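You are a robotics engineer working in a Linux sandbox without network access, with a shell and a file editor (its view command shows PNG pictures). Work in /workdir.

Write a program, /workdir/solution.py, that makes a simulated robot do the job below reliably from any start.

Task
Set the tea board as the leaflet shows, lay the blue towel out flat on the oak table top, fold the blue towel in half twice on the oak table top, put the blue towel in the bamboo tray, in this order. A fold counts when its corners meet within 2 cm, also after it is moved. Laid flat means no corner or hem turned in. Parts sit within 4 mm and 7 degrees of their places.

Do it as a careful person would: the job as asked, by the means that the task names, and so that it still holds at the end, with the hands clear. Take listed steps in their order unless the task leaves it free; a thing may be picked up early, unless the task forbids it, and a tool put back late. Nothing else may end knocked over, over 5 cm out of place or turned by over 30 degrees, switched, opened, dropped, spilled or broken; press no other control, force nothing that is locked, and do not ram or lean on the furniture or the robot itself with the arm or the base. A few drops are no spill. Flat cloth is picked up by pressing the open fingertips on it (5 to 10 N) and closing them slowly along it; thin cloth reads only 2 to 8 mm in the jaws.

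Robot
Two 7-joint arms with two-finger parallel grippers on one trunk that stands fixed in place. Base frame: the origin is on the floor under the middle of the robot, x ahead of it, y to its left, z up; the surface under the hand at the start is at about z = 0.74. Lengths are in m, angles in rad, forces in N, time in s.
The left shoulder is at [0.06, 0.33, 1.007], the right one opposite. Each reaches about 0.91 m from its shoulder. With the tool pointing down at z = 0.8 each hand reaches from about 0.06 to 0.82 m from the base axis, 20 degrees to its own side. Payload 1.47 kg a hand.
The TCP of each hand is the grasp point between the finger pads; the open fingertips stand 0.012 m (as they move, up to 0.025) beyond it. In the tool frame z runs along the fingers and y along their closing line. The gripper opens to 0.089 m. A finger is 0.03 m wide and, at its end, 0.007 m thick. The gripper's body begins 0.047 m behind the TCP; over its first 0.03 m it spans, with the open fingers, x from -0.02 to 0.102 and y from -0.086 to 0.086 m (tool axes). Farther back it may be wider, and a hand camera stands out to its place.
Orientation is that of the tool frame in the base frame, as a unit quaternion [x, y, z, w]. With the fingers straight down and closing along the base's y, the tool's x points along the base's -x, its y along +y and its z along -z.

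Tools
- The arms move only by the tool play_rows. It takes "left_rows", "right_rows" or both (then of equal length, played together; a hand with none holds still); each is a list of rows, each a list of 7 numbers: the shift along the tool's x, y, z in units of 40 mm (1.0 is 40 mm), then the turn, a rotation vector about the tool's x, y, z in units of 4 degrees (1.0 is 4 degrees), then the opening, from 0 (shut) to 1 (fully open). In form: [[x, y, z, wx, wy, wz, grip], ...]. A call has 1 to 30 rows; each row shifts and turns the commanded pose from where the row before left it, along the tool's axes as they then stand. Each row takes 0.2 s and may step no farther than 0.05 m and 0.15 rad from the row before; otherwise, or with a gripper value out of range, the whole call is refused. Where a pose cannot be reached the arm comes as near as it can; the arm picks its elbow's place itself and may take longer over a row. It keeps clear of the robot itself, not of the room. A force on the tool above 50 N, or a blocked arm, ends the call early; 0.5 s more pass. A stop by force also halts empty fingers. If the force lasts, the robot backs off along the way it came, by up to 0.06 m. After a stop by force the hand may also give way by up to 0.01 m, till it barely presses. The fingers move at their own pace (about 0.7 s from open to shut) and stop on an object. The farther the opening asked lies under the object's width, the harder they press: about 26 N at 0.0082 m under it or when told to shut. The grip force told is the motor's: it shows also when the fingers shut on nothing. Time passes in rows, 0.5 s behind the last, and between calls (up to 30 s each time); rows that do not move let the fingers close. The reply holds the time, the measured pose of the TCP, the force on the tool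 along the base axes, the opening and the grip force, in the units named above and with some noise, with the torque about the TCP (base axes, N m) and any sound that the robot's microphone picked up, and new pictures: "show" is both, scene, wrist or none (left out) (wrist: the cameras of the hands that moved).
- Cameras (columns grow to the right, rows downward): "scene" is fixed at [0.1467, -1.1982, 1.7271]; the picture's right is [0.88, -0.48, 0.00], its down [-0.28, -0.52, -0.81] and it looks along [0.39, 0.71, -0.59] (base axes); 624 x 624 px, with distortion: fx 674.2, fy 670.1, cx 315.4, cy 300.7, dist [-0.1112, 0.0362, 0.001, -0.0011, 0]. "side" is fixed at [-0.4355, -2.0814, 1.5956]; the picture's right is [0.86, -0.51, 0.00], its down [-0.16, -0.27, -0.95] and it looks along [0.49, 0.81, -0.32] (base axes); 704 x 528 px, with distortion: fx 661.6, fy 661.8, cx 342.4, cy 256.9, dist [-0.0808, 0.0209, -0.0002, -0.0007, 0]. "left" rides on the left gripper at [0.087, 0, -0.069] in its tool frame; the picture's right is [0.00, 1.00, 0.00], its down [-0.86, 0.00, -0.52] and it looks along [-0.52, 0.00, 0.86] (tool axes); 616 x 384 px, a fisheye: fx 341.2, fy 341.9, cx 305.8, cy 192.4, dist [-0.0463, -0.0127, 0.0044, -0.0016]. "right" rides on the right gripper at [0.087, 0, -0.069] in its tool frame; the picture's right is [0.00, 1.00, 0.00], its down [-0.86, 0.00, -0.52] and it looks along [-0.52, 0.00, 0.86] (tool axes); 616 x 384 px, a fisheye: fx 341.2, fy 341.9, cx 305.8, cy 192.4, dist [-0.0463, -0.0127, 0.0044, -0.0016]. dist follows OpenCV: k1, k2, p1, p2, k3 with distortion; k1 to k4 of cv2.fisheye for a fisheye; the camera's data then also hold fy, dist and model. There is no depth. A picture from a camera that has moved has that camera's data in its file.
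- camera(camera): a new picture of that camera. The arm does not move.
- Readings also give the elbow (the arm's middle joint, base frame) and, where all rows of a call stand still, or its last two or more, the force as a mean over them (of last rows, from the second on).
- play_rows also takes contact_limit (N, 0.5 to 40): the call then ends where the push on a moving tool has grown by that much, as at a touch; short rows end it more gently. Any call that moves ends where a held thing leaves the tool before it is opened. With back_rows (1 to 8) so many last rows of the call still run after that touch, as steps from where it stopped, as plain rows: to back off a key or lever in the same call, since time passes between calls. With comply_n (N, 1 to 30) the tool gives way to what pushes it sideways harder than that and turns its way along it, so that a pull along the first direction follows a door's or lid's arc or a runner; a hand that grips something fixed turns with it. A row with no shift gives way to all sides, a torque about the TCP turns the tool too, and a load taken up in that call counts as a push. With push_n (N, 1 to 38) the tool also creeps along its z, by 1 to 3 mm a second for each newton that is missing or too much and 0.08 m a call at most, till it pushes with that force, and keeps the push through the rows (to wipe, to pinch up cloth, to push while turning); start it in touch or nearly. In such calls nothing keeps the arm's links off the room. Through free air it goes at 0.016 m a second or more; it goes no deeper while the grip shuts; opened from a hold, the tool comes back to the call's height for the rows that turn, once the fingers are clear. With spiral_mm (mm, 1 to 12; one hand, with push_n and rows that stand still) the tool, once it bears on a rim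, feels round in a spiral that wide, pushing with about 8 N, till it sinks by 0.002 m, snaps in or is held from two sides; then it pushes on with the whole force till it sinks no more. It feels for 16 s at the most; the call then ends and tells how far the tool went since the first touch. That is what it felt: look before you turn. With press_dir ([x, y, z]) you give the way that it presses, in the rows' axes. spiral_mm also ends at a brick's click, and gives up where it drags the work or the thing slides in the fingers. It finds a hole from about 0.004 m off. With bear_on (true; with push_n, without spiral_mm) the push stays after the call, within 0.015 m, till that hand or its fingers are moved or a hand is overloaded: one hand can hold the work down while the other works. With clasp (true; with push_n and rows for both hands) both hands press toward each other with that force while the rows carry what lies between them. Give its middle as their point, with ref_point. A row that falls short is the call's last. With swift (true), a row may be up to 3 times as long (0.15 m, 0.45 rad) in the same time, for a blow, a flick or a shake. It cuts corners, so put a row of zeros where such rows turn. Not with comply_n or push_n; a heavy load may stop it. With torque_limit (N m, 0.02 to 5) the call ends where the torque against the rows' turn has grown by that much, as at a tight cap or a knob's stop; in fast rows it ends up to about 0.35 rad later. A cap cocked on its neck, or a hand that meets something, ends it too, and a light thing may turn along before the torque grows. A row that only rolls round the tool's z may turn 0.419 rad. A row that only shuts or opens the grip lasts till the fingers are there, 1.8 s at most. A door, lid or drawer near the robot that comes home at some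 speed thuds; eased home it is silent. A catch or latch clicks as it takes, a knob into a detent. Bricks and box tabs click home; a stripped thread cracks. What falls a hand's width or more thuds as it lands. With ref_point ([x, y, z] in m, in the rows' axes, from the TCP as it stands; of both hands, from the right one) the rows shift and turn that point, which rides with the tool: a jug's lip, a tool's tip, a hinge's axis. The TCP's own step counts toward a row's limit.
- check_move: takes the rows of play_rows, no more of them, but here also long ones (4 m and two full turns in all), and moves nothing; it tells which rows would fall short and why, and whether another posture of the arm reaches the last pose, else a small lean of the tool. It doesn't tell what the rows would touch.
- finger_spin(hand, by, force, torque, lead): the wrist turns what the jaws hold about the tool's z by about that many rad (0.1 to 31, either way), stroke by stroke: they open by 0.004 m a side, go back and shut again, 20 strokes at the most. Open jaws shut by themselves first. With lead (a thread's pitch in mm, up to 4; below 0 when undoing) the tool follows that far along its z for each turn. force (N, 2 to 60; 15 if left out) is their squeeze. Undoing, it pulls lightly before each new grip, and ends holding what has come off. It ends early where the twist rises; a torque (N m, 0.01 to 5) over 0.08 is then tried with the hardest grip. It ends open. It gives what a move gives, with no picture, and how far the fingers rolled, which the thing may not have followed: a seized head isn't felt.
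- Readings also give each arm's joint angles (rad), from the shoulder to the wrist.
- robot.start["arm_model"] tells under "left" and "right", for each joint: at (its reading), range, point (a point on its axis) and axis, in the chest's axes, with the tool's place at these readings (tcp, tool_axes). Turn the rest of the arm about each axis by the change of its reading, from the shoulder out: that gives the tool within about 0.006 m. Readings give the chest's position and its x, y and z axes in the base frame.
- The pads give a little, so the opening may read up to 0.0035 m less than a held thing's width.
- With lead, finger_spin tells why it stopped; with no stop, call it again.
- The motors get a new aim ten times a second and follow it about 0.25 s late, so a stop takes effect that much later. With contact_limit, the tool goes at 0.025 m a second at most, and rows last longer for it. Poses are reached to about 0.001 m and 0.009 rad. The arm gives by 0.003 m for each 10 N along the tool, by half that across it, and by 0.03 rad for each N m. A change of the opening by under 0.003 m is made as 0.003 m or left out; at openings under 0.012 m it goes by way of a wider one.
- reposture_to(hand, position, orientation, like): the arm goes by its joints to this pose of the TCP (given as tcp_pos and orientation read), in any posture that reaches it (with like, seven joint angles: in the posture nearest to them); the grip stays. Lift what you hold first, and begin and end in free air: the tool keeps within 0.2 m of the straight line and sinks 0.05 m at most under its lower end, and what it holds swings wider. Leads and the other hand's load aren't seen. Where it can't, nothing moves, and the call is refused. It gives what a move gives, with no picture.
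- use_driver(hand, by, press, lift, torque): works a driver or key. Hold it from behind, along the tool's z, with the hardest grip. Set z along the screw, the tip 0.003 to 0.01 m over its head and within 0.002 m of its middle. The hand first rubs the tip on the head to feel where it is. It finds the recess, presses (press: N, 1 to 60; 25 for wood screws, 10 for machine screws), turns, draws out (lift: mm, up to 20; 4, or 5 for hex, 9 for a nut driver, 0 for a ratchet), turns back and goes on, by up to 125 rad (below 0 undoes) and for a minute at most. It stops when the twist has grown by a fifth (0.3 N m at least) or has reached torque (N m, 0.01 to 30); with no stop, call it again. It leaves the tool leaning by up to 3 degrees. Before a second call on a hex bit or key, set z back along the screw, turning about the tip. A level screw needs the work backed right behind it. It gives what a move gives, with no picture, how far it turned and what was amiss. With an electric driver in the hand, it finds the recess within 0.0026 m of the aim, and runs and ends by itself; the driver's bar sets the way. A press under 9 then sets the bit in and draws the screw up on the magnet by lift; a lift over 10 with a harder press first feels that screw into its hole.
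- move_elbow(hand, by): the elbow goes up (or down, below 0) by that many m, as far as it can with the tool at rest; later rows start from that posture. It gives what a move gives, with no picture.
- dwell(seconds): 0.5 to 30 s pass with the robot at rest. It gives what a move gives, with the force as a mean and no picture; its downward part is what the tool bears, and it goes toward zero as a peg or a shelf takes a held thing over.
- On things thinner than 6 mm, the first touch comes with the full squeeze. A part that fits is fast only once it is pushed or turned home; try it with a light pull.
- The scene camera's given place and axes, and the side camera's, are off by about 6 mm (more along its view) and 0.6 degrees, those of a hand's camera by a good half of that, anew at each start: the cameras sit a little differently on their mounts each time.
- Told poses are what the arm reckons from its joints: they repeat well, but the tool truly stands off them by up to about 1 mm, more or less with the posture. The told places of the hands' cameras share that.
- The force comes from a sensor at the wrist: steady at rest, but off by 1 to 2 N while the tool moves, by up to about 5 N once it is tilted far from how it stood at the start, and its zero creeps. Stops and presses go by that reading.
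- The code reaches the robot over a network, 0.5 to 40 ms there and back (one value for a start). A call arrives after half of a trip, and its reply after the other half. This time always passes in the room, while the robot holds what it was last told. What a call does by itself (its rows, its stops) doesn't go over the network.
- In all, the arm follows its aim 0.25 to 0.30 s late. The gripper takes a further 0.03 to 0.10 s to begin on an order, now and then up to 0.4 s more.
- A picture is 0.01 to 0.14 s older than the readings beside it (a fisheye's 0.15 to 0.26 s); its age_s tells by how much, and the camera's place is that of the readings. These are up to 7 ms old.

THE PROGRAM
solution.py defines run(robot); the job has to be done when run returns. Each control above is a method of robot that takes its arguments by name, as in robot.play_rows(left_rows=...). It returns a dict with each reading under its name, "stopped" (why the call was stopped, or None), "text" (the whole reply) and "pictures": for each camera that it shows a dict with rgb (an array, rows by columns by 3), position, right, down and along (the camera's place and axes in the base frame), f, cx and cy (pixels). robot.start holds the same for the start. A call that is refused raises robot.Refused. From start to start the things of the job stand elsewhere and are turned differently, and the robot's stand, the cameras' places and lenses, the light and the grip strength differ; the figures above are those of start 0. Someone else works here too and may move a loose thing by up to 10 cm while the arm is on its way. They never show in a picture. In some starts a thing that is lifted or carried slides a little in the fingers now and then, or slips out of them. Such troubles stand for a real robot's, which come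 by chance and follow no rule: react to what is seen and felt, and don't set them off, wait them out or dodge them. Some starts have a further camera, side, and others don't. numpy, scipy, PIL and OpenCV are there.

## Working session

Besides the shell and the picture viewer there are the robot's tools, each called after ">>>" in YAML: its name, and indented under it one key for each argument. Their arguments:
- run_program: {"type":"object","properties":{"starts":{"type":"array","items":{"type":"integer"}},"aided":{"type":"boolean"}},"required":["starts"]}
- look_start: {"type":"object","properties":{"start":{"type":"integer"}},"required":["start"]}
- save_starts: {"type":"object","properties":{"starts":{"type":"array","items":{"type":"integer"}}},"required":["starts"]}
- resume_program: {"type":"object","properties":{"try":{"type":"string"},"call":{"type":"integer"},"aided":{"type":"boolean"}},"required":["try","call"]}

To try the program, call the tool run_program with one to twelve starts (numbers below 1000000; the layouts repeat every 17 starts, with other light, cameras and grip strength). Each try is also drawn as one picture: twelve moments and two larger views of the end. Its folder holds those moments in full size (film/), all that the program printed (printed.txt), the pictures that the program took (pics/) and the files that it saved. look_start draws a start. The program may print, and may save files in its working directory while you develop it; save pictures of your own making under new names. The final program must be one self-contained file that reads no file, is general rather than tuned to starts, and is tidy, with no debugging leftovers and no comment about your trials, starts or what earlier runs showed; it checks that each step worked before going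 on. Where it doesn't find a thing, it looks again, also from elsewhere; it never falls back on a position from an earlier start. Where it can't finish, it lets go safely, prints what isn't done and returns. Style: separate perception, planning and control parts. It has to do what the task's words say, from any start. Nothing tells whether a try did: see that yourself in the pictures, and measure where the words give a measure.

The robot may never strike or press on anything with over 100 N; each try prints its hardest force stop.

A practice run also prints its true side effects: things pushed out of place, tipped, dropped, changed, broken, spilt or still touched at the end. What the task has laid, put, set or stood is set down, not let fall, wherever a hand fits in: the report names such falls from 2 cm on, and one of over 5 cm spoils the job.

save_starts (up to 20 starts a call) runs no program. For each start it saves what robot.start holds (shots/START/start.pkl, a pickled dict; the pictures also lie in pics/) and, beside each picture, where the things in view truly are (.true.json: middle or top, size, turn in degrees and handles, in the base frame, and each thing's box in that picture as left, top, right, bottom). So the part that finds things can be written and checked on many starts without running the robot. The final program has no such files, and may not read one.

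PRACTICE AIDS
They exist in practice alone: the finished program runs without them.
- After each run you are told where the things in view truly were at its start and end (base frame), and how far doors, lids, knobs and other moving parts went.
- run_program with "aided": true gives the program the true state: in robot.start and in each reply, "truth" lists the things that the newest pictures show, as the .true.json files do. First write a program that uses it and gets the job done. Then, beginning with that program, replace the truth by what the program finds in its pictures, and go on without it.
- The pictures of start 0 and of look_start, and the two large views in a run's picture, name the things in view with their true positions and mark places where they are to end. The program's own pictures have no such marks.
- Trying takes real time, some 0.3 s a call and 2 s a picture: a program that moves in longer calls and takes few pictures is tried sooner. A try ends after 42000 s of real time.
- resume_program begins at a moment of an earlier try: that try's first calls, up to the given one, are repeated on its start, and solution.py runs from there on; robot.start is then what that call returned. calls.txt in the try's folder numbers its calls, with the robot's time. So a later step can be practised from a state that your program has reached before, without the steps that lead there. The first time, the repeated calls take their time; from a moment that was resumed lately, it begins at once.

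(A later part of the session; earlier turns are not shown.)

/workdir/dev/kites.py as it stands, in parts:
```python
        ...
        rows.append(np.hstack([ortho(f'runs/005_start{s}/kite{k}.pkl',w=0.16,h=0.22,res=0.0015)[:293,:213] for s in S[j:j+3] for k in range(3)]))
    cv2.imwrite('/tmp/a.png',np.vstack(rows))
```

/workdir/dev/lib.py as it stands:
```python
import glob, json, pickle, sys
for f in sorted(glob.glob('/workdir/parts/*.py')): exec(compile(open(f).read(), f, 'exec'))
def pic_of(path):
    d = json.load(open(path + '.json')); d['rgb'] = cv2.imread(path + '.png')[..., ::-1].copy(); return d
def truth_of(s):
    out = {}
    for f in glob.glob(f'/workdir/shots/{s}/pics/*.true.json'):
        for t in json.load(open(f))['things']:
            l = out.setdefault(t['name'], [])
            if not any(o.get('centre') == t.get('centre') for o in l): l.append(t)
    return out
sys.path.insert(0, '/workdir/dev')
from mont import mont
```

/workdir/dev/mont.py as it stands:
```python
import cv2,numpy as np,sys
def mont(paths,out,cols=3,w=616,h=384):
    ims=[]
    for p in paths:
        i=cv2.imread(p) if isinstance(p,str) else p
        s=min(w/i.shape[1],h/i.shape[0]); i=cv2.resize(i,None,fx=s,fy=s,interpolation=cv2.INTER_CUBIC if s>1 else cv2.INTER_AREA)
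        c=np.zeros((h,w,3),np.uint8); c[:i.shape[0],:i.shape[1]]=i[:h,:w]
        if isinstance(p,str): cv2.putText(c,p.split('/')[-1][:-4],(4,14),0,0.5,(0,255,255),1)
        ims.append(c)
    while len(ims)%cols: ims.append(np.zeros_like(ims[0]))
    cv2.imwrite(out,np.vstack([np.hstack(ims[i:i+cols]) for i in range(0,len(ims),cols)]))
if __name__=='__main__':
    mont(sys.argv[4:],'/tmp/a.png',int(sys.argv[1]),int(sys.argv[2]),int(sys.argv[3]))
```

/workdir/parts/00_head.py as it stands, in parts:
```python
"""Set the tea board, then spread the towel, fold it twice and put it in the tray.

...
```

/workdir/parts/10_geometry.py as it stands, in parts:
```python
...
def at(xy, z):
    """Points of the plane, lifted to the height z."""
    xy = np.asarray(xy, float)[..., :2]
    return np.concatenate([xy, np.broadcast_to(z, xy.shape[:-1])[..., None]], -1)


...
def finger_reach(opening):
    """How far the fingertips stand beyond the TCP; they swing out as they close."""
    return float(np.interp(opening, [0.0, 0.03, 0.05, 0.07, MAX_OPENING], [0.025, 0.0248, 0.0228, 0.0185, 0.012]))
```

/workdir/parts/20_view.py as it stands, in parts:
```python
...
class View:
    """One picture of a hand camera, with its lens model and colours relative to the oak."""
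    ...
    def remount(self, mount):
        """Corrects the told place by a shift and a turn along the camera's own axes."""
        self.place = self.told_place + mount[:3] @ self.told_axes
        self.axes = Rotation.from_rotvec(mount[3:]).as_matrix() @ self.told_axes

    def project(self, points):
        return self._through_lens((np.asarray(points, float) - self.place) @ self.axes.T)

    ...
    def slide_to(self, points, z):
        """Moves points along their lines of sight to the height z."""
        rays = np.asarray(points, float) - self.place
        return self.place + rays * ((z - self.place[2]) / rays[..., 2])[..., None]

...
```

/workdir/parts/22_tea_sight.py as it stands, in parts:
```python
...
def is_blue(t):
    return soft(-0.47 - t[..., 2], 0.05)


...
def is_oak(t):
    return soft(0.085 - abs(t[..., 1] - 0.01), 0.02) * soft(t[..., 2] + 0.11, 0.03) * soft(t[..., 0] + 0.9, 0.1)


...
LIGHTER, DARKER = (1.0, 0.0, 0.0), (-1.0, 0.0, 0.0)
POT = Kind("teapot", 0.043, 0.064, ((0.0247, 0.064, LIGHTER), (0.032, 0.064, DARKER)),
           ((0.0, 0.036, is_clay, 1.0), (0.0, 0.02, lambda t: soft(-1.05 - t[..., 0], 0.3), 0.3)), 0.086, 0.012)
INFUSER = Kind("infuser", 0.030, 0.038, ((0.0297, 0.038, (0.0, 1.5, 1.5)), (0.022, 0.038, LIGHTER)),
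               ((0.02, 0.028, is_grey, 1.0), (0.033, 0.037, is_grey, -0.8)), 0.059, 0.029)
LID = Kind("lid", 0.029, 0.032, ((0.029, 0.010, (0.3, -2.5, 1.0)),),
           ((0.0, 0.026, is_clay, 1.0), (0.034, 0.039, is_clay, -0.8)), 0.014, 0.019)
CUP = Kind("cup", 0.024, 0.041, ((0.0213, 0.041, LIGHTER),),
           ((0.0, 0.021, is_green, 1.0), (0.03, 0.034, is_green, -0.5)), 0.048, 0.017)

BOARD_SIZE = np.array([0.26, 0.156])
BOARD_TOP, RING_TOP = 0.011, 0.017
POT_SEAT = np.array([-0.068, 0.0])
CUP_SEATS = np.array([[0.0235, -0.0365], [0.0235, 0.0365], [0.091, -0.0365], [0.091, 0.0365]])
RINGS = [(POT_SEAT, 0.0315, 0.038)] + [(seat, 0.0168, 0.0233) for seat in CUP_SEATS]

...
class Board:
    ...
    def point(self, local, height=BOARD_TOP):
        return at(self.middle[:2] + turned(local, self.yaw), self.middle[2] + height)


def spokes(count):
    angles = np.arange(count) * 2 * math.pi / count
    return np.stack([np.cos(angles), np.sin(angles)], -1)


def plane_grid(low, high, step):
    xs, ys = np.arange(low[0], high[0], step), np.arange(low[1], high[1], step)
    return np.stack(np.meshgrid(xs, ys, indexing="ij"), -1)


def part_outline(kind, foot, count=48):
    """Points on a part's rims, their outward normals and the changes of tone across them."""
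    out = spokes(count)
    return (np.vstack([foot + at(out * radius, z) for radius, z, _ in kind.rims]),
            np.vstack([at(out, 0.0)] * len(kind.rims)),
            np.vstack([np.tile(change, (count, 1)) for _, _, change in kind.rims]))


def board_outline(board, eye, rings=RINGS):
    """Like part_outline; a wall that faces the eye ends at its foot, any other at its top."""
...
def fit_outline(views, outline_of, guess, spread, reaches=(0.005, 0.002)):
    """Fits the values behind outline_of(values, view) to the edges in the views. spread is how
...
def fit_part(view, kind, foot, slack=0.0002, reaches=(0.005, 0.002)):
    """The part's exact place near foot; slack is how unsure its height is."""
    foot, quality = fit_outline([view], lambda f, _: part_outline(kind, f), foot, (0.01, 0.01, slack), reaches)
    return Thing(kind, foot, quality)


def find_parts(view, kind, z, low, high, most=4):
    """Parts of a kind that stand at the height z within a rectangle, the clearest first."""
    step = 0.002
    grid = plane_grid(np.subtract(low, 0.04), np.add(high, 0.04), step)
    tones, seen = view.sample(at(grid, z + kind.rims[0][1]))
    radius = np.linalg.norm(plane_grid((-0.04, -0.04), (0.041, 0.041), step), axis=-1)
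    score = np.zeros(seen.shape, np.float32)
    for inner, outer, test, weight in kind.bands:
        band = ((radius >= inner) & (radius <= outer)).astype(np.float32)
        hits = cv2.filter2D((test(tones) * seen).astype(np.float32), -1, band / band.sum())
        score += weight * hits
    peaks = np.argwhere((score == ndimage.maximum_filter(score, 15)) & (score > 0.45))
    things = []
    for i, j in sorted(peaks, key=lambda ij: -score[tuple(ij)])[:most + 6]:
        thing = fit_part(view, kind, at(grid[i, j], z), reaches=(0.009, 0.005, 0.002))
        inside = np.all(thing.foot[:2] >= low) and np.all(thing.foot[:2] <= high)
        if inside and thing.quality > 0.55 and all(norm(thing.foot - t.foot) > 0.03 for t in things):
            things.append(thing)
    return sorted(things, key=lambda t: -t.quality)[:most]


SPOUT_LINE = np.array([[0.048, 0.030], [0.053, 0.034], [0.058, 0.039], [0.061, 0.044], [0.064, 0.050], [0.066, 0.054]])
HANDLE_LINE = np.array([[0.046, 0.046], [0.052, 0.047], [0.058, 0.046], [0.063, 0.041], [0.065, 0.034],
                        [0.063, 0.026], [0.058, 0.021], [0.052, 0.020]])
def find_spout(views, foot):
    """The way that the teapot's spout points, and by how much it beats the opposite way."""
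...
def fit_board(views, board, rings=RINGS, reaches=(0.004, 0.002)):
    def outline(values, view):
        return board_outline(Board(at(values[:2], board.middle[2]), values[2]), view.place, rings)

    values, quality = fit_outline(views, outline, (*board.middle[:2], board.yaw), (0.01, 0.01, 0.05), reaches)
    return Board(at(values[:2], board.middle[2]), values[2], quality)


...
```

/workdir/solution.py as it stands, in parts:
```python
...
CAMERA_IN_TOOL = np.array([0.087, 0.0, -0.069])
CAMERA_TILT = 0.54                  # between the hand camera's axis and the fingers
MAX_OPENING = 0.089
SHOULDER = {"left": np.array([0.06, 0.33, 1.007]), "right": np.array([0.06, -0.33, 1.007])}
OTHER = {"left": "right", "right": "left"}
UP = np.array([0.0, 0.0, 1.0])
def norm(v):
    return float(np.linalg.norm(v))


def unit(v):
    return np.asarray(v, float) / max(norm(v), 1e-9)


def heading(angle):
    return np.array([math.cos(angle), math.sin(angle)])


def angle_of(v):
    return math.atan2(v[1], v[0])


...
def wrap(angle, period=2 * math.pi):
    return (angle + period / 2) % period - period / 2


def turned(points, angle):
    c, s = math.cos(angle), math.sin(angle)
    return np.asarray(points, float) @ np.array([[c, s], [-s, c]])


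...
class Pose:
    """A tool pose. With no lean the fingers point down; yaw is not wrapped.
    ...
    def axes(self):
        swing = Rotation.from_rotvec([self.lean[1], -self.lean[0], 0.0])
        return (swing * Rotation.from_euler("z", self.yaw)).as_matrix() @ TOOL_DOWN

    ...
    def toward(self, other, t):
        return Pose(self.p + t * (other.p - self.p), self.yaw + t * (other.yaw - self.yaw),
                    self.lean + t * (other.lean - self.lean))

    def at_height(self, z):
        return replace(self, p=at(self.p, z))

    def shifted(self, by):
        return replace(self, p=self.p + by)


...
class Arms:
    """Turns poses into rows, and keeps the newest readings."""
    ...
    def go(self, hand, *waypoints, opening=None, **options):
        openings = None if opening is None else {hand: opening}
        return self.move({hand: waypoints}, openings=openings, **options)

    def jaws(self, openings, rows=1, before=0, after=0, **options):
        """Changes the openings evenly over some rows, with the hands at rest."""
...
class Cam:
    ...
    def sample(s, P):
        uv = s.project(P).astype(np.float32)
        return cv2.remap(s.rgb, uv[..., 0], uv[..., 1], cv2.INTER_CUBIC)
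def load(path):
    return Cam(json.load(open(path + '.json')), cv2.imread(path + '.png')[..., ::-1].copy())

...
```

```bash
cd /workdir; cat > /tmp/t.py <<'EOF'
exec(open('/workdir/dev/lib.py').read())
np.set_printoptions(precision=1,suppress=True)
import builtins
G=globals()
def set_board(p):
    G['BOARD_SIZE']=np.array(p[0:2]); G['BOARD_TOP'],G['RING_TOP']=p[2],p[3]
    seats=[[p[5],-p[7]],[p[5],p[7]],[p[6],-p[7]],[p[6],p[7]]]
    return [(np.array([p[4],0]),p[8],p[9])]+[(np.array(s),p[10],p[11]) for s in seats]
P0=np.array([.26,.156,.011,.017,-.068,.0235,.091,.0365,.0315,.038,.0168,.0233])
for s in (0,1,13):
    T=truth_of(s); fs=sorted(glob.glob(f'runs/004_start{s}/pics/0*_right.png'))[2::2]
    vs=[View(pic_of(f[:-4]),.089) for f in fs]; tb=T['tea board'][0]
    def outline(v,view):
        view.remount(v[4:10]); r=set_board(v[10:]); return board_outline(Board(v[:3],v[3]),view.place,r)
    sp=(0.01,0.01,0.0001,0.05)+(0.003,)*3+(0.006,)*3+(0.001,)*12
    v,q=fit_outline(vs,outline,(*tb['centre'][:2],0.74,np.radians(tb['yaw']),*np.zeros(6),*P0),sp,(0.005,0.003,0.002))
    print(s,q,(v[:2]-tb['centre'][:2])*1000,v[4:10]*1000,v[10:]*1000)
    outline(v,vs[0]); [w.remount(v[4:10]) for w in vs]
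    ims=[]
    fitted={}
    for k,n in ((POT,'clay teapot'),(INFUSER,'tea infuser'),(LID,'teapot lid'),(CUP,'tea cup')):
      for t in T[n][:2]:
        def ol(x,view):
            kk=replace(k,rims=tuple((x[2+2*i],x[3+2*i],r[2]) for i,r in enumerate(k.rims))); return part_outline(kk,at(x[:2],0.74))
        g=[*t['centre'][:2]]+[y for r in k.rims for y in (r[0],r[1]-(0.005 if k is POT else 0))]
        x,q=fit_outline(vs,ol,g,[0.01]*len(g),(0.006,0.004,0.002)); print('    ',n,(x[:2]-t['centre'][:2])*1000,x[2:]*1000,round(q,2))
        fitted[n+str(t['centre'])]=ol(x,None)[0]
    if s==1:
        for i in (0,2,3,6):
            w=vs[i]; im=cv2.resize(np.clip(w.rgb[...,::-1]*1.4,0,255).astype(np.uint8),None,fx=1.5,fy=1.5,interpolation=cv2.INTER_CUBIC)
            for P in [outline(v,w)[0]]+list(fitted.values()):
                for p in w.project(P): cv2.circle(im,tuple(np.round((p+0.5)*1.5-0.5).astype(int).tolist()),1,(0,255,0),-1)
            ims.append(im)
        mont(ims,'/tmp/a.png',2,924,576)
EOF
python3 /tmp/t.py
```

```text
0 0.7507234394377842 [ 1.5 -3.4] [-0.8 -1.1  3.4  6.4 -0.8 -1. ] [258.9 154.8  10.3  16.  -68.4  22.   88.4  36.2  32.4  37.2  17.2  22.8]
     clay teapot [ 1.1 -2.4] [24.3 60.  31.2 64.8] 0.61
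     tea infuser [ 0.6 -3.1] [29.6 37.4 21.2 38.4] 0.68
     teapot lid [ 1.4 -2.3] [29.3  8.2] 0.81
     tea cup [ 1.3 -1.5] [20.7 41. ] 0.65
     tea cup [ 0.6 -2. ] [20.6 39.3] 0.58
1 0.7909176915799432 [-0.1  1.2] [ 1.4  0.5  3.6  7.3 -0.6  2.3] [256.5 153.6  13.   15.9 -68.1  22.3  88.2  36.1  31.5  37.3  16.7  22.8]
     clay teapot [-0.   1.1] [23.8 64.  31.2 65. ] 0.62
     tea infuser [0.6 1.2] [30.  38.8 21.3 38.7] 0.79
     teapot lid [0.3 0.9] [29.4  8.9] 0.79
     tea cup [0. 0.] [21.3 41. ] 0.0
     tea cup [0.3 0.7] [20.4 41.4] 0.66
13 0.8800721370604148 [-2.5 -1.7] [ 1.1  2.1  5.3  2.4 -4.3 -3.6] [256.9 154.3  11.2  15.2 -67.9  22.4  88.4  36.1  31.4  37.5  16.7  23.1]
     clay teapot [-2.5 -2.1] [23.8 63.2 31.1 64. ] 0.7
     tea infuser [-1.6 -1.3] [29.7 37.8 21.4 37.9] 0.92
     teapot lid [-1.6 -1.9] [29.5  8.1] 0.9
     tea cup [-1.1 -1.4] [20.6 39.9] 0.83
     tea cup [-2.2 -1.4] [20.3 39.8] 0.83
```

View /tmp/a.png

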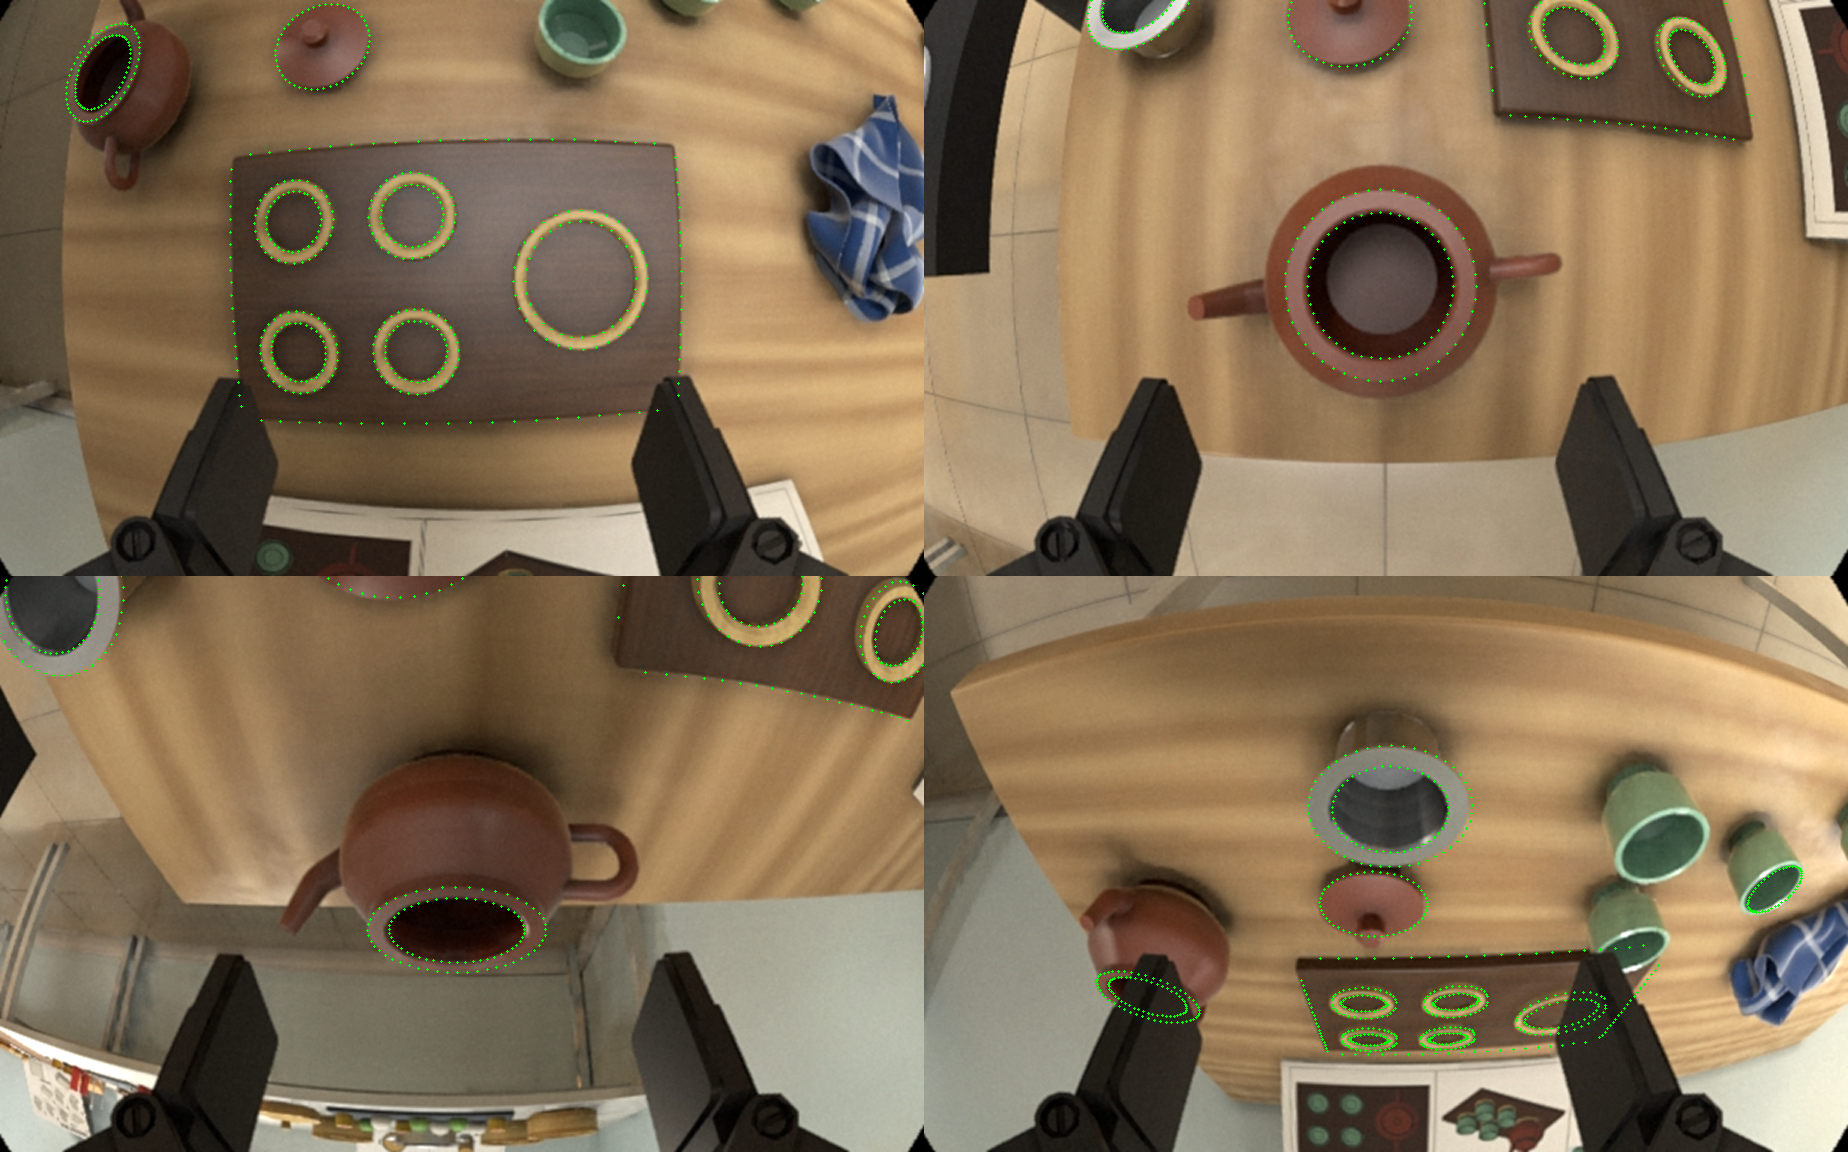

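```bash
cd /workdir; df -h . | tail -1; python3 - <<'EOF'
p='/workdir/parts/22_tea_sight.py'; s=open(p).read()
s=s.replace("((0.0247, 0.064, LIGHTER), (0.032, 0.064, DARKER))","((0.024, 0.064, LIGHTER), (0.0313, 0.064, DARKER))")
s=s.replace("(0.022, 0.038, LIGHTER)","(0.0214, 0.038, LIGHTER)").replace("(0.029, 0.010, (0.3","(0.0294, 0.0085, (0.3").replace("(0.0213, 0.041, LIGHTER)","(0.0207, 0.041, LIGHTER)")
s=s.replace("BOARD_SIZE = np.array([0.26, 0.156])","BOARD_SIZE = np.array([0.259, 0.155])").replace("BOARD_TOP, RING_TOP = 0.011, 0.017","BOARD_TOP, RING_TOP = 0.012, 0.017")
s=s.replace("[-0.068, 0.0]","[-0.0685, 0.0]").replace("[[0.0235, -0.0365], [0.0235, 0.0365], [0.091, -0.0365], [0.091, 0.0365]]","[[0.0225, -0.0364], [0.0225, 0.0364], [0.089, -0.0364], [0.089, 0.0364]]")
s=s.replace("(POT_SEAT, 0.0315, 0.038)] + [(seat, 0.0168, 0.0233)","(POT_SEAT, 0.0317, 0.0376)] + [(seat, 0.0169, 0.023)")
s=s.replace("thing.quality > 0.55 and","thing.quality > 0.62 and")
open(p,'w').write(s)
EOF
cat > parts/24_table_sight.py <<'EOF'

# ---------------------------------------------------------------- perception: the table

MAP_LOW, MAP_HIGH, MAP_STEP = (0.1, -0.8), (1.05, 0.8), 0.005
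MAP_GRID = plane_grid(MAP_LOW, MAP_HIGH, MAP_STEP)


def biggest_patch(mask):
    labels, count = ndimage.label(mask)
    return labels == 1 + np.argmax(np.bincount(labels.ravel())[1:]) if count else mask


class TableMap:
    """Where bare table top has been seen, and where something else."""

    def __init__(self):
        self.top = np.zeros(MAP_GRID.shape[:2], bool)
        self.seen = np.zeros_like(self.top)

    def add(self, view, z):
        tones, seen = view.sample(at(MAP_GRID, z))
        seen &= np.linalg.norm(MAP_GRID - view.place[:2], axis=-1) < 1.3 * (view.place[2] - z)
        self.top |= biggest_patch(ndimage.binary_opening((is_oak(tones) > 0.5) & seen, np.ones((3, 3))))
        self.seen |= seen

    def surface(self):
        """The table top with the gaps closed that things on it leave."""
        padded = np.pad(biggest_patch(self.top), 12)
        closed = ndimage.binary_closing(padded, np.ones((21, 21)))
        return ndimage.binary_fill_holes(closed)[12:-12, 12:-12]

    def backdrop(self, z):
        """Points of what leans at the far side of the table: the leaflet, or the wall."""
        surface, points = self.surface(), []
        rises = np.arange(0.0, 0.28, 0.015)
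        for j in range(0, surface.shape[1], 2):
            on = np.flatnonzero(surface[:, j])
            if len(on) < 30:
                continue
            ends = np.flatnonzero(~surface[:, j] & self.seen[:, j] & (np.arange(len(surface)) > on[29]))
            if len(ends):
                points.append(at(MAP_GRID[ends[0], j] + rises[:, None] * [0.48, 0.0], z + rises))
        return np.vstack(points) if points else np.zeros((0, 3))


def towel_points(views, z):
    """Points over the towel, as high as a crumpled one may stand."""
    blue, bare = np.zeros(MAP_GRID.shape[:2], bool), np.zeros(MAP_GRID.shape[:2], bool)
    for view in views:
        tones, seen = view.sample(at(MAP_GRID, z + 0.01))
        blue |= seen & (is_blue(tones) > 0.5)
        bare |= seen & (is_oak(tones) > 0.5)
    cloth = ndimage.binary_closing(blue & ~bare, np.ones((3, 3)))
    cloth = biggest_patch(ndimage.binary_opening(cloth, np.ones((3, 3))))
    heights = np.minimum(0.06, 0.01 + 2.0 * MAP_STEP * ndimage.distance_transform_edt(cloth))
    return at(MAP_GRID[cloth], z + heights[cloth])

EOF
cat > parts/40_plan.py <<'EOF'

# ---------------------------------------------------------------- planning: room for the hand

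def body_points(thing):
    """Points on a part's outside."""
    kind, rim = thing.kind, spokes(20)
    if kind is POT:
        line = np.vstack([SPOUT_LINE + [0.004, 0.003], (HANDLE_LINE + [0.004, 0.003]) * [-1, 1]])
        levels = ((0.035, 0.012), (0.043, 0.025), (0.041, 0.042), (0.032, 0.064), (0.015, 0.064))
        extra = [at(line[:, :1] * heading(thing.spout), line[:, 1])]
    elif kind is LID:
        levels, extra = ((0.029, 0.009), (0.018, 0.015), (0.007, 0.032)), []
    else:
        levels = [(kind.radius, kind.height * share) for share in (0.4, 0.7, 1.0)] + [(0.012, kind.height)]
        extra = []
    return thing.foot + np.vstack([at(rim * radius, z) for radius, z in levels] + extra)


def board_points(board):
    local = plane_grid(-BOARD_SIZE / 2, BOARD_SIZE / 2 + 0.001, 0.01295).reshape(-1, 2)
    rings = [board.point(seat + spokes(20) * outer, RING_TOP) for seat, _, outer in RINGS]
    return np.vstack([board.point(local)] + rings)


def hand_boxes(opening):
    """The hand as boxes (low and high corner) in the tool's frame, for its side toward +y."""
    tip, half = finger_reach(opening), opening / 2
    return np.array([[[-0.015, half, tip - 0.014], [0.015, half + 0.007, tip]],
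                     [[-0.015, half, tip - 0.036], [0.015, half + 0.011, tip - 0.014]],
                     [[-0.018, half, -0.047], [0.018, half + 0.03, tip - 0.036]],
                     [[-0.02, 0.0, -0.08], [0.04, max(0.06, half + 0.042), -0.047]],
                     [[0.04, 0.0, -0.12], [0.112, 0.027, -0.047]],
                     [[-0.07, 0.0, -0.26], [0.06, 0.06, -0.08]]])


def hand_room(pose, opening, clutter):
    """The least distance between the hand and any of the points."""
    local = (clutter[np.linalg.norm(clutter[:, :2] - pose.p[:2], axis=1) < 0.22] - pose.p) @ pose.axes
    local[:, 1] = abs(local[:, 1])
    boxes = hand_boxes(opening)
    outside = np.maximum(boxes[:, 0] - local[:, None], local[:, None] - boxes[:, 1])
    gaps = np.linalg.norm(np.maximum(outside, 0), axis=-1) + np.minimum(outside.max(-1), 0)
    return float(gaps.min(initial=0.1))


def yaw_range(hand, place):
    """The yaws that the last joint allows with some to spare, over a place."""
    bearing = angle_of(place[:2] - SHOULDER[hand][:2])
    return (bearing - 5.5, bearing - 0.15) if hand == "right" else (bearing + 0.15, bearing + 5.5)


def arm_stretch(hand, pose):
    """How far the wrist is from the shoulder; the arm is straight at about 0.65."""
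    along = pose.axes[:, 2]
    flange = pose.p - 0.247 * along - SHOULDER[hand]
    return norm(flange - 0.076 * unit(flange - (flange @ along) * along))


def looking_at(target, distance, yaw, tilt=CAMERA_TILT):
    """The pose from which the camera has the target in its middle; with the full tilt, from above."""
    pose = Pose(np.zeros(3), yaw, -heading(yaw) * tilt)
    sight = pose.axes @ [-math.sin(CAMERA_TILT), 0.0, math.cos(CAMERA_TILT)]
    return replace(pose, p=target - distance * sight - pose.axes @ CAMERA_IN_TOOL)


# ---------------------------------------------------------------- planning: moving a part

def approach_opening(kind):
    return min(MAX_OPENING, kind.grip_width + (0.02 if kind is LID else 0.012))


def holding(kind, foot, yaw):
    return Pose(foot + UP * (kind.grip_height + finger_reach(kind.grip_width)), yaw)


def plan_grip(hand, thing, seat, spout, clutter, yaw_now):
    """The yaws at which to take a part and to set it on its seat."""
    kind, opening = thing.kind, approach_opening(thing.kind)

    def options(foot, yaws):
        low, high = yaw_range(hand, foot)
        return [(yaw, min(0.012, hand_room(holding(kind, foot, yaw), opening, clutter)))
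                for yaw in yaws if low <= yaw <= high]

    if kind is POT:
        halves = np.arange(-3, 4) * math.pi
        pairs = [(a, b) for a in options(thing.foot, wrap(thing.spout) + halves)
                 for b in options(seat, wrap(spout) + halves)
                 if abs(wrap((b[0] - a[0]) - (spout - thing.spout))) < 0.01]
    else:
        yaws = np.radians(np.arange(-400, 401, 10))
        pairs = itertools.product(options(thing.foot, yaws), options(seat, yaws))
    take, put = max(pairs, key=lambda ab: 2000 * min(ab[0][1], ab[1][1]) + 500 * (ab[0][1] + ab[1][1])
                    - abs(ab[0][0] - ab[1][0]) - 0.7 * abs(ab[0][0] - yaw_now))
    return take[0], put[0]


def plan_carry(start, end, radius, clutter, surface):
    """A way for a part's foot that keeps low: over the table, and round things rather than over them."""
    def height(a, b):
        span = b[:2] - a[:2]
        share = np.clip((clutter[:, :2] - a[:2]) @ span / max(span @ span, 1e-9), 0, 1)
        near = np.linalg.norm(clutter[:, :2] - a[:2] - share[:, None] * span, axis=1) < radius
        return max(start[2], clutter[near, 2].max(initial=0.0)) + 0.011

    def cost(way):
        legs = list(zip(way, way[1:]))
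        return sum(norm(b[:2] - a[:2]) * (0.012 + height(a, b) - start[2]) for a, b in legs) + 0.0005 * len(legs)

    inland = ndimage.binary_erosion(surface, np.ones((17, 17)))[::5, ::5]
    stops = MAP_GRID[::5, ::5][inland]
    detour = np.linalg.norm(stops - start[:2], axis=1) + np.linalg.norm(stops - end[:2], axis=1)
    stops = stops[detour < norm(end[:2] - start[:2]) + 0.2]
    way = min([[start, end]] + [[start, at(stop, 0.0), end] for stop in stops], key=cost)
    heights = [height(a, b) for a, b in zip(way, way[1:])]
    heights[-1] = max(heights[-1], end[2])
    points = []
    for a, b, z in zip(way, way[1:], heights):
        points += [at(a, z), at(b, z)]
    return points

EOF
cat > parts/60_station.py <<'EOF'

# ---------------------------------------------------------------- the robot at its table

class Unfinished(Exception):
    """A step that could not be done."""


class Station:
    """The arms, their cameras and what is known of the table."""

    TRAVEL = 0.2            # height over the table at which an empty hand is above everything

    def __init__(self, robot):
        self.robot = robot
        self.arms = Arms(robot)
        self.mounts = {"left": np.zeros(6), "right": np.zeros(6)}
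        self.z = 0.74
        self.table = TableMap()

    def view(self, hand):
        picture = self.robot.camera(camera=hand)["pictures"][hand]
        return View(picture, self.arms.opening(hand), self.mounts[hand])

    def travel(self, hand, pose, opening=None, rest=0, ceiling=None):
        """Moves an empty hand to a pose, by way of a height that clears the things on the table."""
        here, level = self.arms.pose(hand), self.z + (ceiling or self.TRAVEL)
        far = norm(pose.p[:2] - here.p[:2]) > 0.02 or abs(pose.yaw - here.yaw) > 0.2
        way = []
        if far and here.p[2] < level - 0.005:
            way.append(here.at_height(level))
        if far and pose.p[2] < level - 0.005:
            way.append(pose.at_height(level))
        return self.arms.go(hand, *way, pose, opening=opening, rest=rest, speed=0.24)

    def look_from(self, hand, pose, opening=None, ceiling=None):
        self.travel(hand, pose, opening, rest=2, ceiling=ceiling)
        return self.view(hand)

    def park(self, hand):
        side = 1 if hand == "left" else -1
        place = np.array([0.33, 0.42 * side, self.z + 0.3])
        self.travel(hand, Pose(place, float(np.clip(self.arms.pose(hand).yaw, *yaw_range(hand, place)))))

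EOF
cat > parts/70_tea.py <<'EOF'

# ---------------------------------------------------------------- the job: the tea set

class TeaSet:
    """As the leaflet shows: the teapot in the big ring, with its spout to the left when seen
    from it toward the cups; then the infuser in it, the lid on that, and a cup in each small ring."""

    HAND = "right"
    LOOKOUTS = ((0.41, 0.02), (0.41, -0.36), (0.3, -0.2), (0.5, 0.22), (0.48, -0.55), (0.3, 0.2), (0.55, -0.15))
    FOOT_OVER_BOARD = {POT: 0.0, INFUSER: 0.029, LID: 0.061, CUP: 0.0}
    TRIES = 5

    def __init__(self, station):
        self.station, self.arms = station, station.arms
        self.board = None
        self.loose, self.placed = [], []
        self.towel = np.zeros((0, 3))

    def run(self):
        self.station.park(OTHER[self.HAND])
        views = self.find_board()
        self.calibrate()
        for view in views:
            view.remount(self.station.mounts[self.HAND])
        self.survey(views)
        for kind in (POT, INFUSER, LID):
            self.set_part(kind, POT_SEAT)
        for seat in sorted(CUP_SEATS, key=lambda seat: -self.board.point(seat)[0]):
            self.set_part(CUP, seat)

    # -- finding things

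    def lookout(self, index):
        pose = looking_at(at(self.LOOKOUTS[index], self.station.z), 0.43, 0.0, 0.42)
        return self.station.look_from(self.HAND, pose, MAX_OPENING)

    def find_board(self):
        views = []
        for index in range(len(self.LOOKOUTS)):
            views.append(self.lookout(index))
            found = [find_board(view, self.station.z, MAP_LOW, MAP_HIGH, self.free_rings()) for view in views[-2:]]
            found = [board for board in found if board]
            if found and index > 0:
                self.board = max(found, key=lambda board: board.quality)
                return views
        raise Unfinished("the tea board was not found")

    def calibrate(self):
        """Looks at the board from all round, to learn how the camera sits on the hand."""
        for _ in range(3):
            stands = ((0.0, 0.27, 0.0), (-1.57, 0.24, 0.3), (-3.14, 0.3, 0.6), (-4.6, 0.24, 0.1))
            views = [self.station.look_from(self.HAND, looking_at(self.board.point((0, 0)), far, yaw, tilt), ceiling=0.12)
                     for yaw, far, tilt in stands]
            mount, board = calibrate(views, self.board)
            if board.quality > 0.7:
                self.station.mounts[self.HAND], self.board = mount, board
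                self.station.z = float(board.middle[2])
                return
            self.find_board()
        raise Unfinished("the tea board could not be measured")

    def survey(self, views=(), wanted=None):
        """Finds the loose parts afresh, from more places as long as some are missing."""
        views = list(views)
        for index in range(len(self.LOOKOUTS)):
            if index >= len(views):
                views.append(self.lookout(index))
            if index == 0:
                self.loose = []
            self.station.table.add(views[index], self.station.z)
            self.follow_board(views[index])
            self.note_parts(views[index])
            kinds = [thing.kind for thing in self.loose + self.placed]
            if index > 0 and all(kinds.count(kind) >= (4 if kind is CUP else 1) for kind in self.FOOT_OVER_BOARD):
                break
        self.towel = towel_points(views, self.station.z)
        for pot in (thing for thing in self.loose if thing.kind is POT):
            pot.spout, _ = find_spout(views, pot.foot)

    def note_parts(self, view):
        surface = ndimage.binary_dilation(self.station.table.surface(), np.ones((9, 9)))
        for kind in self.FOOT_OVER_BOARD:
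            wanted = (4 if kind is CUP else 1) - sum(thing.kind is kind for thing in self.placed)
            things = [thing for thing in self.loose if thing.kind is kind]
            for thing in find_parts(view, kind, self.station.z, MAP_LOW, MAP_HIGH, 6) if wanted else []:
                if self.over_board(thing.foot):
                    thing = fit_part(view, kind, view.slide_to(thing.foot + kind.height * UP, thing.foot[2]
                                     + BOARD_TOP + kind.height) - kind.height * UP)
                cell = tuple(np.round((thing.foot[:2] - MAP_LOW) / MAP_STEP).astype(int))
                if surface[cell] and all(norm((thing.foot - other.foot)[:2]) > 0.03 for other in self.placed):
                    thing.quality -= 0.3 * norm(thing.foot[:2] - view.place[:2])
                    things.append(thing)
            kept = []
            for thing in sorted(things, key=lambda thing: -thing.quality):
                if len(kept) < wanted and all(norm(thing.foot - other.foot) > 0.03 for other in kept):
                    kept.append(thing)
            self.loose = [thing for thing in self.loose if thing.kind is not kind] + kept

    def over_board(self, place):
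        return bool(np.all(abs(turned(place[:2] - self.board.middle[:2], -self.board.yaw)) < BOARD_SIZE / 2))

    def free_rings(self, but=None):
        """The rings that nothing hides, leaving out the one at the place but."""
        hidden = [thing.foot for thing in self.placed] + ([] if but is None else [but])
        return [ring for ring in RINGS if all(norm((self.board.point(ring[0]) - h)[:2]) > 0.02 for h in hidden)]

    def follow_board(self, view):
        """Notices if the board has been moved; what stands on it has then gone along."""
        rings = self.free_rings()
        here = fit_board([view], self.board, rings)
        found = None if here.quality > 0.55 else find_board(view, self.station.z, MAP_LOW, MAP_HIGH, rings)
        if found is None or found.quality < here.quality + 0.2:
            return False
        found.yaw = self.board.yaw + wrap(found.yaw - self.board.yaw, math.pi)
        for thing in self.placed:
            local = turned(thing.foot[:2] - self.board.middle[:2], -self.board.yaw)
            thing.foot = at(found.point(local), thing.foot[2])
            thing.spout += found.yaw - self.board.yaw
        self.board = found
        return True

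    def clutter(self, but=None):
        things = [body_points(thing) for thing in self.loose + self.placed if thing is not but]
        return np.vstack(things + [board_points(self.board), self.towel, self.station.table.backdrop(self.station.z)])

    def seat_of(self, kind, local):
        if kind in (INFUSER, LID):
            return at(self.placed[-1].foot, self.board.point(local)[2] + self.FOOT_OVER_BOARD[kind])
        return self.board.point(local)

    # -- moving them

    def set_part(self, kind, local):
        for _ in range(self.TRIES):
            things = [thing for thing in self.loose if thing.kind is kind]
            if things:
                thing = min(things, key=lambda thing: norm(thing.foot - self.board.point(local)))
                if self.take_and_set(thing, local):
                    self.loose.remove(thing)
                    self.placed.append(thing)
                    return
                if thing.quality > 0:
                    continue
            self.survey()
        raise Unfinished(f"the {kind.name} is not in its place")

    def take_and_set(self, thing, local):
        """One try. If it fails, thing.quality tells whether the thing's place is still known."""
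        kind, spout = thing.kind, self.board.yaw + math.pi / 2
        if kind is POT and not self.measure_pot(thing):
            return False
        take, put = plan_grip(self.HAND, thing, self.seat_of(kind, local), spout, self.clutter(but=thing),
                              self.arms.pose(self.HAND).yaw)
        if not (self.aim(thing, take) and self.grip(thing, take)):
            return False
        if kind is POT:
            put = take + (put - take) + wrap(spout - thing.spout - (put - take))
        if not (self.carry(thing, self.seat_of(kind, local), put) and self.lower(thing, local, put)):
            thing.quality = 0.0
            self.let_go(kind)
            return False
        self.let_go(kind)
        return self.is_seated(thing, local, put)

    def hover(self, thing, yaw):
        above = 0.05 if thing.kind is not LID else 0.04
        pose = Pose(thing.foot + UP * (thing.kind.height + above + 0.025), yaw)
        return self.station.look_from(self.HAND, pose, approach_opening(thing.kind), ceiling=0.15)

    def refind(self, thing, view):
        """Measures a part anew, if it is still near where it was."""
        found = fit_part(view, thing.kind, thing.foot)
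        if found.quality < 0.7:
            near = find_parts(view, thing.kind, thing.foot[2], thing.foot[:2] - 0.12, thing.foot[:2] + 0.12)
            others = [other for other in self.loose + self.placed if other is not thing and other.kind is thing.kind]
            near = [t for t in near if all(norm((t.foot - other.foot)[:2]) > 0.025 for other in others)]
            found = min(near, key=lambda t: norm(t.foot - thing.foot), default=None)
        thing.quality = found.quality if found else 0.0
        if found:
            thing.foot = at(found.foot, thing.foot[2])
        return found is not None

    def measure_pot(self, pot):
        """Tells the spout from the handle, from the side."""
        for _ in range(3):
            low, high = yaw_range(self.HAND, pot.foot)
            yaws = [yaw for yaw in wrap(pot.spout) + math.pi * np.arange(-2.5, 2) if low <= yaw <= high]
            yaw = min(yaws, key=lambda yaw: abs(yaw - self.arms.pose(self.HAND).yaw))
            view = self.station.look_from(self.HAND, looking_at(pot.foot + 0.04 * UP, 0.22, yaw, -0.15), ceiling=0.15)
            if not self.refind(pot, view):
                return False
            pot.spout, margin = find_spout([view], pot.foot)
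            if margin > 0.08 and abs(wrap(pot.spout - yaw - math.pi / 2, math.pi)) < 0.7:
                return True
        return False

    def aim(self, thing, yaw):
        """Looks from just above; False if the part is no longer where the grip was planned for."""
        before = thing.foot
        return self.refind(thing, self.hover(thing, yaw)) and norm(thing.foot - before) < 0.012

    def grip(self, thing, yaw):
        kind = thing.kind
        pose = holding(kind, thing.foot, yaw)
        over = pose.shifted(UP * (kind.height - kind.grip_height + 0.004))
        self.arms.go(self.HAND, over, rest=1, speed=0.15)
        reached = self.arms.go(self.HAND, pose, speed=0.025, contact_limit=7)
        if reached or self.arms.pose(self.HAND).p[2] < pose.p[2] + 0.004:
            self.arms.jaws({self.HAND: max(0.0, kind.grip_width - 0.012)})
            if self.holds(kind):
                return True
        self.let_go(kind)
        return False

    def holds(self, kind):
        return abs(self.arms.opening(self.HAND) - kind.grip_width + 0.001) < 0.005

    def carry(self, thing, seat, yaw):
        """Brings a held part to just over its seat; False if it was lost on the way."""
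        kind, start = thing.kind, self.arms.pose(self.HAND)
        clutter = self.clutter(but=thing)
        radius = 0.08 if kind is POT else max(kind.radius, kind.grip_width / 2 + 0.013) + 0.007
        rise = {INFUSER: 0.044, LID: 0.016}.get(kind, 0.014)
        way = plan_carry(thing.foot, seat + rise * UP, radius, clutter, self.station.table.surface())
        lengths = np.cumsum([0.0] + [norm((b - a)[:2]) for a, b in zip(way, way[1:])])
        shares = np.clip(lengths / max(lengths[-1], 1e-6), 0, 1) if lengths[-1] > 0.01 else np.minimum(range(len(way)), 1)
        poses = [holding(kind, foot, start.yaw + share * (yaw - start.yaw)) for foot, share in zip(way, shares)]
        poses = keep_clear(poses, kind.grip_width, clutter)
        poses.append(holding(kind, seat + rise * UP, yaw))
        return self.arms.go(self.HAND, *poses, speed=0.16, rest=2) and self.holds(kind)

    def lower(self, thing, local, yaw):
        """Lowers a held part onto its seat, going by a last look at both."""
        kind, hand = thing.kind, self.HAND
        view, here = self.station.view(hand), self.arms.pose(hand)
        foot = here.p - holding(kind, np.zeros(3), yaw).p
        if kind is not POT:
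            seen = fit_part(view, kind, foot, slack=0.004, reaches=(0.007, 0.004, 0.002))
            foot = seen.foot if seen.quality > 0.6 else foot
        if kind in (POT, CUP):
            board = fit_board([view], self.board, self.free_rings(but=foot))
            print("   lower: board", np.round((board.point(local) - self.board.point(local)) * 1000, 1), round(board.quality, 2))
        seat = self.seat_of(kind, local)
        print("   lower: in hand", np.round((foot - here.p + holding(kind, np.zeros(3), yaw).p) * 1000, 1))
        goal = Pose(here.p + seat - foot, yaw)
        self.arms.go(hand, goal.at_height(here.p[2] - 0.002), rest=1, speed=0.05)
        self.arms.go(hand, goal.shifted(-0.004 * UP), speed=0.02, contact_limit=4)
        print("   lower: ended", np.round((self.arms.pose(hand).p - goal.p) * 1000, 1))
        thing.foot = seat
        thing.spout = self.board.yaw + math.pi / 2
        return self.holds(kind)

    def let_go(self, kind):
        self.arms.jaws({self.HAND: approach_opening(kind)})
        here = self.arms.pose(self.HAND)
        self.arms.go(self.HAND, here.shifted(UP * (kind.height - kind.grip_height + 0.01)), speed=0.1)

    def is_seated(self, thing, local, yaw):
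        view, seat = self.hover(thing, yaw), self.seat_of(thing.kind, local)
        if not self.refind(thing, view):
            return False
        free = fit_part(view, thing.kind, thing.foot, slack=0.01)
        print("   seated:", thing.kind.name, np.round((thing.foot - seat) * 1000, 1), round(thing.quality, 2), "dz", round(1000 * (free.foot[2] - seat[2]), 1))
        if thing.kind is POT:
            print("   spout", np.degrees(wrap(find_spout([view], thing.foot)[0] - thing.spout, math.pi)))
        return norm((thing.foot - seat)[:2]) < 0.0035

EOF
cat >> parts/40_plan.py <<'EOF'

def keep_clear(poses, opening, clutter):
    """Raises the level legs of a way until the hand has room all along them."""
    for i, (a, b) in enumerate(zip(poses, poses[1:])):
        if norm((b.p - a.p)[:2]) < 0.01:
            continue
        for _ in range(8):
            if all(hand_room(a.toward(b, t), opening, clutter) > 0.004 for t in np.linspace(0, 1, 16)):
                break
            a, b = a.shifted(0.01 * UP), b.shifted(0.01 * UP)
        poses[i], poses[i + 1] = a, b
    return poses

EOF
cat > dev/wrap.py <<'EOF'

import os, time, json, pickle, glob as _glob, traceback, builtins
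T0 = time.time()
START = int(os.getcwd().split('start')[-1].split('_')[0]) if 'start' in os.getcwd() else -1
np.set_printoptions(suppress=True, precision=4, linewidth=200)
def print(*a):
    with open('log.txt', 'a') as f: builtins.print(*a, file=f)
class Spy:
    def __init__(s, robot):
        s.r = robot; s.start = robot.start; s.Refused = robot.Refused; s.n = 0; s.last = robot.start; s.truth = robot.start.get('truth'); s.station = None
    def __getattr__(s, name):
        def call(**kw):
            s.n += 1
            r = getattr(s.r, name)(**kw)
            if r.get('truth'): s.truth = r['truth']
            who = [f.name for f in traceback.extract_stack()[:-1] if f.name not in ('call', 'play', 'move', 'go', '<module>', 'run', '<listcomp>')][-3:]
            if name == 'camera':
                f = sorted(_glob.glob('pics/*.png'))[-1]
                h = kw['camera']
                json.dump({'opening': s.last.get(h + '_opening'), 'truth': r.get('truth'), 'who': who, 'call': s.n,
                           'mount': list(s.station.mounts[h]) if s.station and h in s.station.mounts else None, 'z': s.station.z if s.station else 0.74}, open(f[:-4] + '.meta', 'w'))
                with open('trace.txt', 'a') as o: o.write('%d camera %s %s\n' % (s.n, f, '/'.join(who)))
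            elif 'time' in r:
                s.last = r
                line = '%d t=%.1f real=%.0f %s %s' % (s.n, r['time'], time.time() - T0, '/'.join(who), (r['stopped'] or '')[:110])
                for h in ('left', 'right'):
                    if h + '_rows' in kw or kw.get('hand') == h:
                        line += ' | %s %s F%s op%.4f ff%.0f q7 %.2f' % (h[0], r[h + '_tcp_pos'], r[h + '_force'], r[h + '_opening'], r[h + '_finger_force'], r[h + '_joint angles'][6])
                extra = [l for l in r['text'].split('\n') if not l.startswith(('left_', 'right_', 'chest', 'time', 'left joints', 'right joints', 'stopped'))]
                if extra: line += ' !! ' + ' '.join(extra)[:200]
                t = s.towel()
                if t and getattr(s, 'cloth', False): line += '\n        towel %s open %.2f top %.3f' % (t['own_corners'], t['lies_open'], t['top_z'])
                with open('trace.txt', 'a') as o: o.write(line + '\n')
            return r
        return call
    def towel(s):
        for t in s.truth or []:
            if 'towel' in t['name']: return t
EOF
cat > dev/exp2.py <<'EOF'
def run(robot):
    spy = Spy(robot); st = Station(spy); spy.station = st
    tea = TeaSet(st)
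    try:
        tea.run()
        st.look_from('right', looking_at(tea.board.point((0, 0)), 0.33, -math.pi))
    except Exception as e:
        print(traceback.format_exc()); builtins.print('FAILED', repr(e))
    print('mount', st.mounts['right'] * 1000, st.z, 'real', time.time() - T0)
EOF
cat parts/*.py dev/wrap.py dev/exp2.py > solution.py
cat > /tmp/t.py <<'EOF'
exec(open('/workdir/dev/lib.py').read())
import time
class Fake: 
    start=pickle.load(open('shots/0/start.pkl','rb'))
st=Station(Fake()); tea=TeaSet(st)
vs=[View(pic_of(f'runs/002_start0/pics/{n}_right'),.089) for n in ('000','013')]
tea.board=find_board(vs[0],0.74,MAP_LOW,MAP_HIGH); print(tea.board)
t=time.time(); tea.survey(vs); print(time.time()-t); [print(x.kind.name,x.foot.round(3),round(x.quality,2),x.spout) for x in tea.loose]
for th in tea.loose:
    t=time.time(); seat=tea.board.point(POT_SEAT if th.kind is not CUP else CUP_SEATS[0]); c=tea.clutter(but=th)
    print(th.kind.name,plan_grip('right',th,seat,tea.board.yaw+1.57,c,-4.6),np.round(plan_carry(th.foot,seat+0.014*UP,0.04,c,st.table.surface()),3).tolist(),time.time()-t)
for i in range(7): print(looking_at(at(tea.LOOKOUTS[i],0.74),0.43,0,0.42).p)
for yaw,far,tilt in ((0.0, 0.27, 0.0), (-1.57, 0.24, 0.3), (-3.14, 0.3, 0.6), (-4.6, 0.24, 0.1)):
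    q=looking_at(tea.board.point((0,0)),far,yaw,tilt); print(q.p,arm_stretch('right',q),hand_room(q,.089,tea.clutter()))
print(arm_stretch('right',Pose(np.array([0.653, -0.3788, 0.9378]),0,np.array([-0.5,0]))))
EOF
python3 /tmp/t.py
```

```text
/dev/vda        252G  1.6G   80G   2% /
Board(middle=array([ 0.65994591, -0.4095898 ,  0.74      ]), yaw=np.float64(4.726292528174035), quality=0.8461538461538461)
1.3381483554840088
teapot [ 0.501 -0.497  0.74 ] 0.67 1.5533430342749535
infuser [ 0.399 -0.419  0.747] 0.85 0.0
lid [ 0.491 -0.362  0.736] 0.98 0.0
cup [ 0.495 -0.279  0.74 ] 0.99 0.0
cup [ 0.403 -0.295  0.74 ] 0.98 0.0
cup [ 0.494 -0.183  0.74 ] 0.97 0.0
cup [ 0.606 -0.188  0.74 ] 0.95 0.0
teapot (np.float64(-1.5882496193148397), np.float64(-3.128485432595344)) [[0.501, -0.497, 0.762], [0.525, -0.4, 0.762], [0.525, -0.4, 0.976], [0.659, -0.341, 0.976]] 0.08266234397888184
infuser (np.float64(-4.71238898038469), np.float64(-4.71238898038469)) [[0.399, -0.419, 0.779], [0.525, -0.35, 0.779], [0.525, -0.35, 0.976], [0.659, -0.341, 0.976]] 0.13461518287658691
lid (np.float64(-4.71238898038469), np.float64(-4.71238898038469)) [[0.491, -0.362, 0.747], [0.525, -0.35, 0.747], [0.525, -0.35, 0.976], [0.659, -0.341, 0.976]] 0.12744641304016113
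cup (np.float64(-4.71238898038469), np.float64(-4.71238898038469)) [[0.495, -0.279, 0.779], [0.525, -0.375, 0.779], [0.525, -0.375, 0.901], [0.624, -0.433, 0.901]] 0.13010931015014648
cup (np.float64(-4.71238898038469), np.float64(-4.71238898038469)) [[0.403, -0.295, 0.792], [0.525, -0.375, 0.792], [0.525, -0.375, 0.901], [0.624, -0.433, 0.901]] 0.13216924667358398
cup (np.float64(-4.71238898038469), np.float64(-4.71238898038469)) [[0.494, -0.183, 0.792], [0.525, -0.375, 0.792], [0.525, -0.375, 0.901], [0.624, -0.433, 0.901]] 0.1556868553161621
cup (np.float64(-4.886921905584122), np.float64(-4.71238898038469)) [[0.606, -0.188, 0.781], [0.525, -0.375, 0.781], [0.525, -0.375, 0.901], [0.624, -0.433, 0.901]] 0.1532423496246338
[0.40982702 0.02       1.06842942]
[ 0.40982702 -0.36        1.06842942]
[ 0.29982702 -0.2         1.06842942]
[0.49982702 0.22       1.06842942]
[ 0.47982702 -0.55        1.06842942]
[0.29982702 0.2        1.06842942]
[ 0.54982702 -0.15        1.06842942]
[ 0.6081292  -0.4095898   0.91458134] 0.5022570862637378 0.02645252380384943
[ 0.65995043 -0.41526454  0.89349264] 0.5594398295264741 -0.019809958521870334
[ 0.60911291 -0.40967076  0.94538811] 0.36803821510623563 0.049266407814343896
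[ 0.6624748  -0.43199615  0.8917996 ] 0.5441521876371417 -0.017377407093285897
0.671994859419689
```

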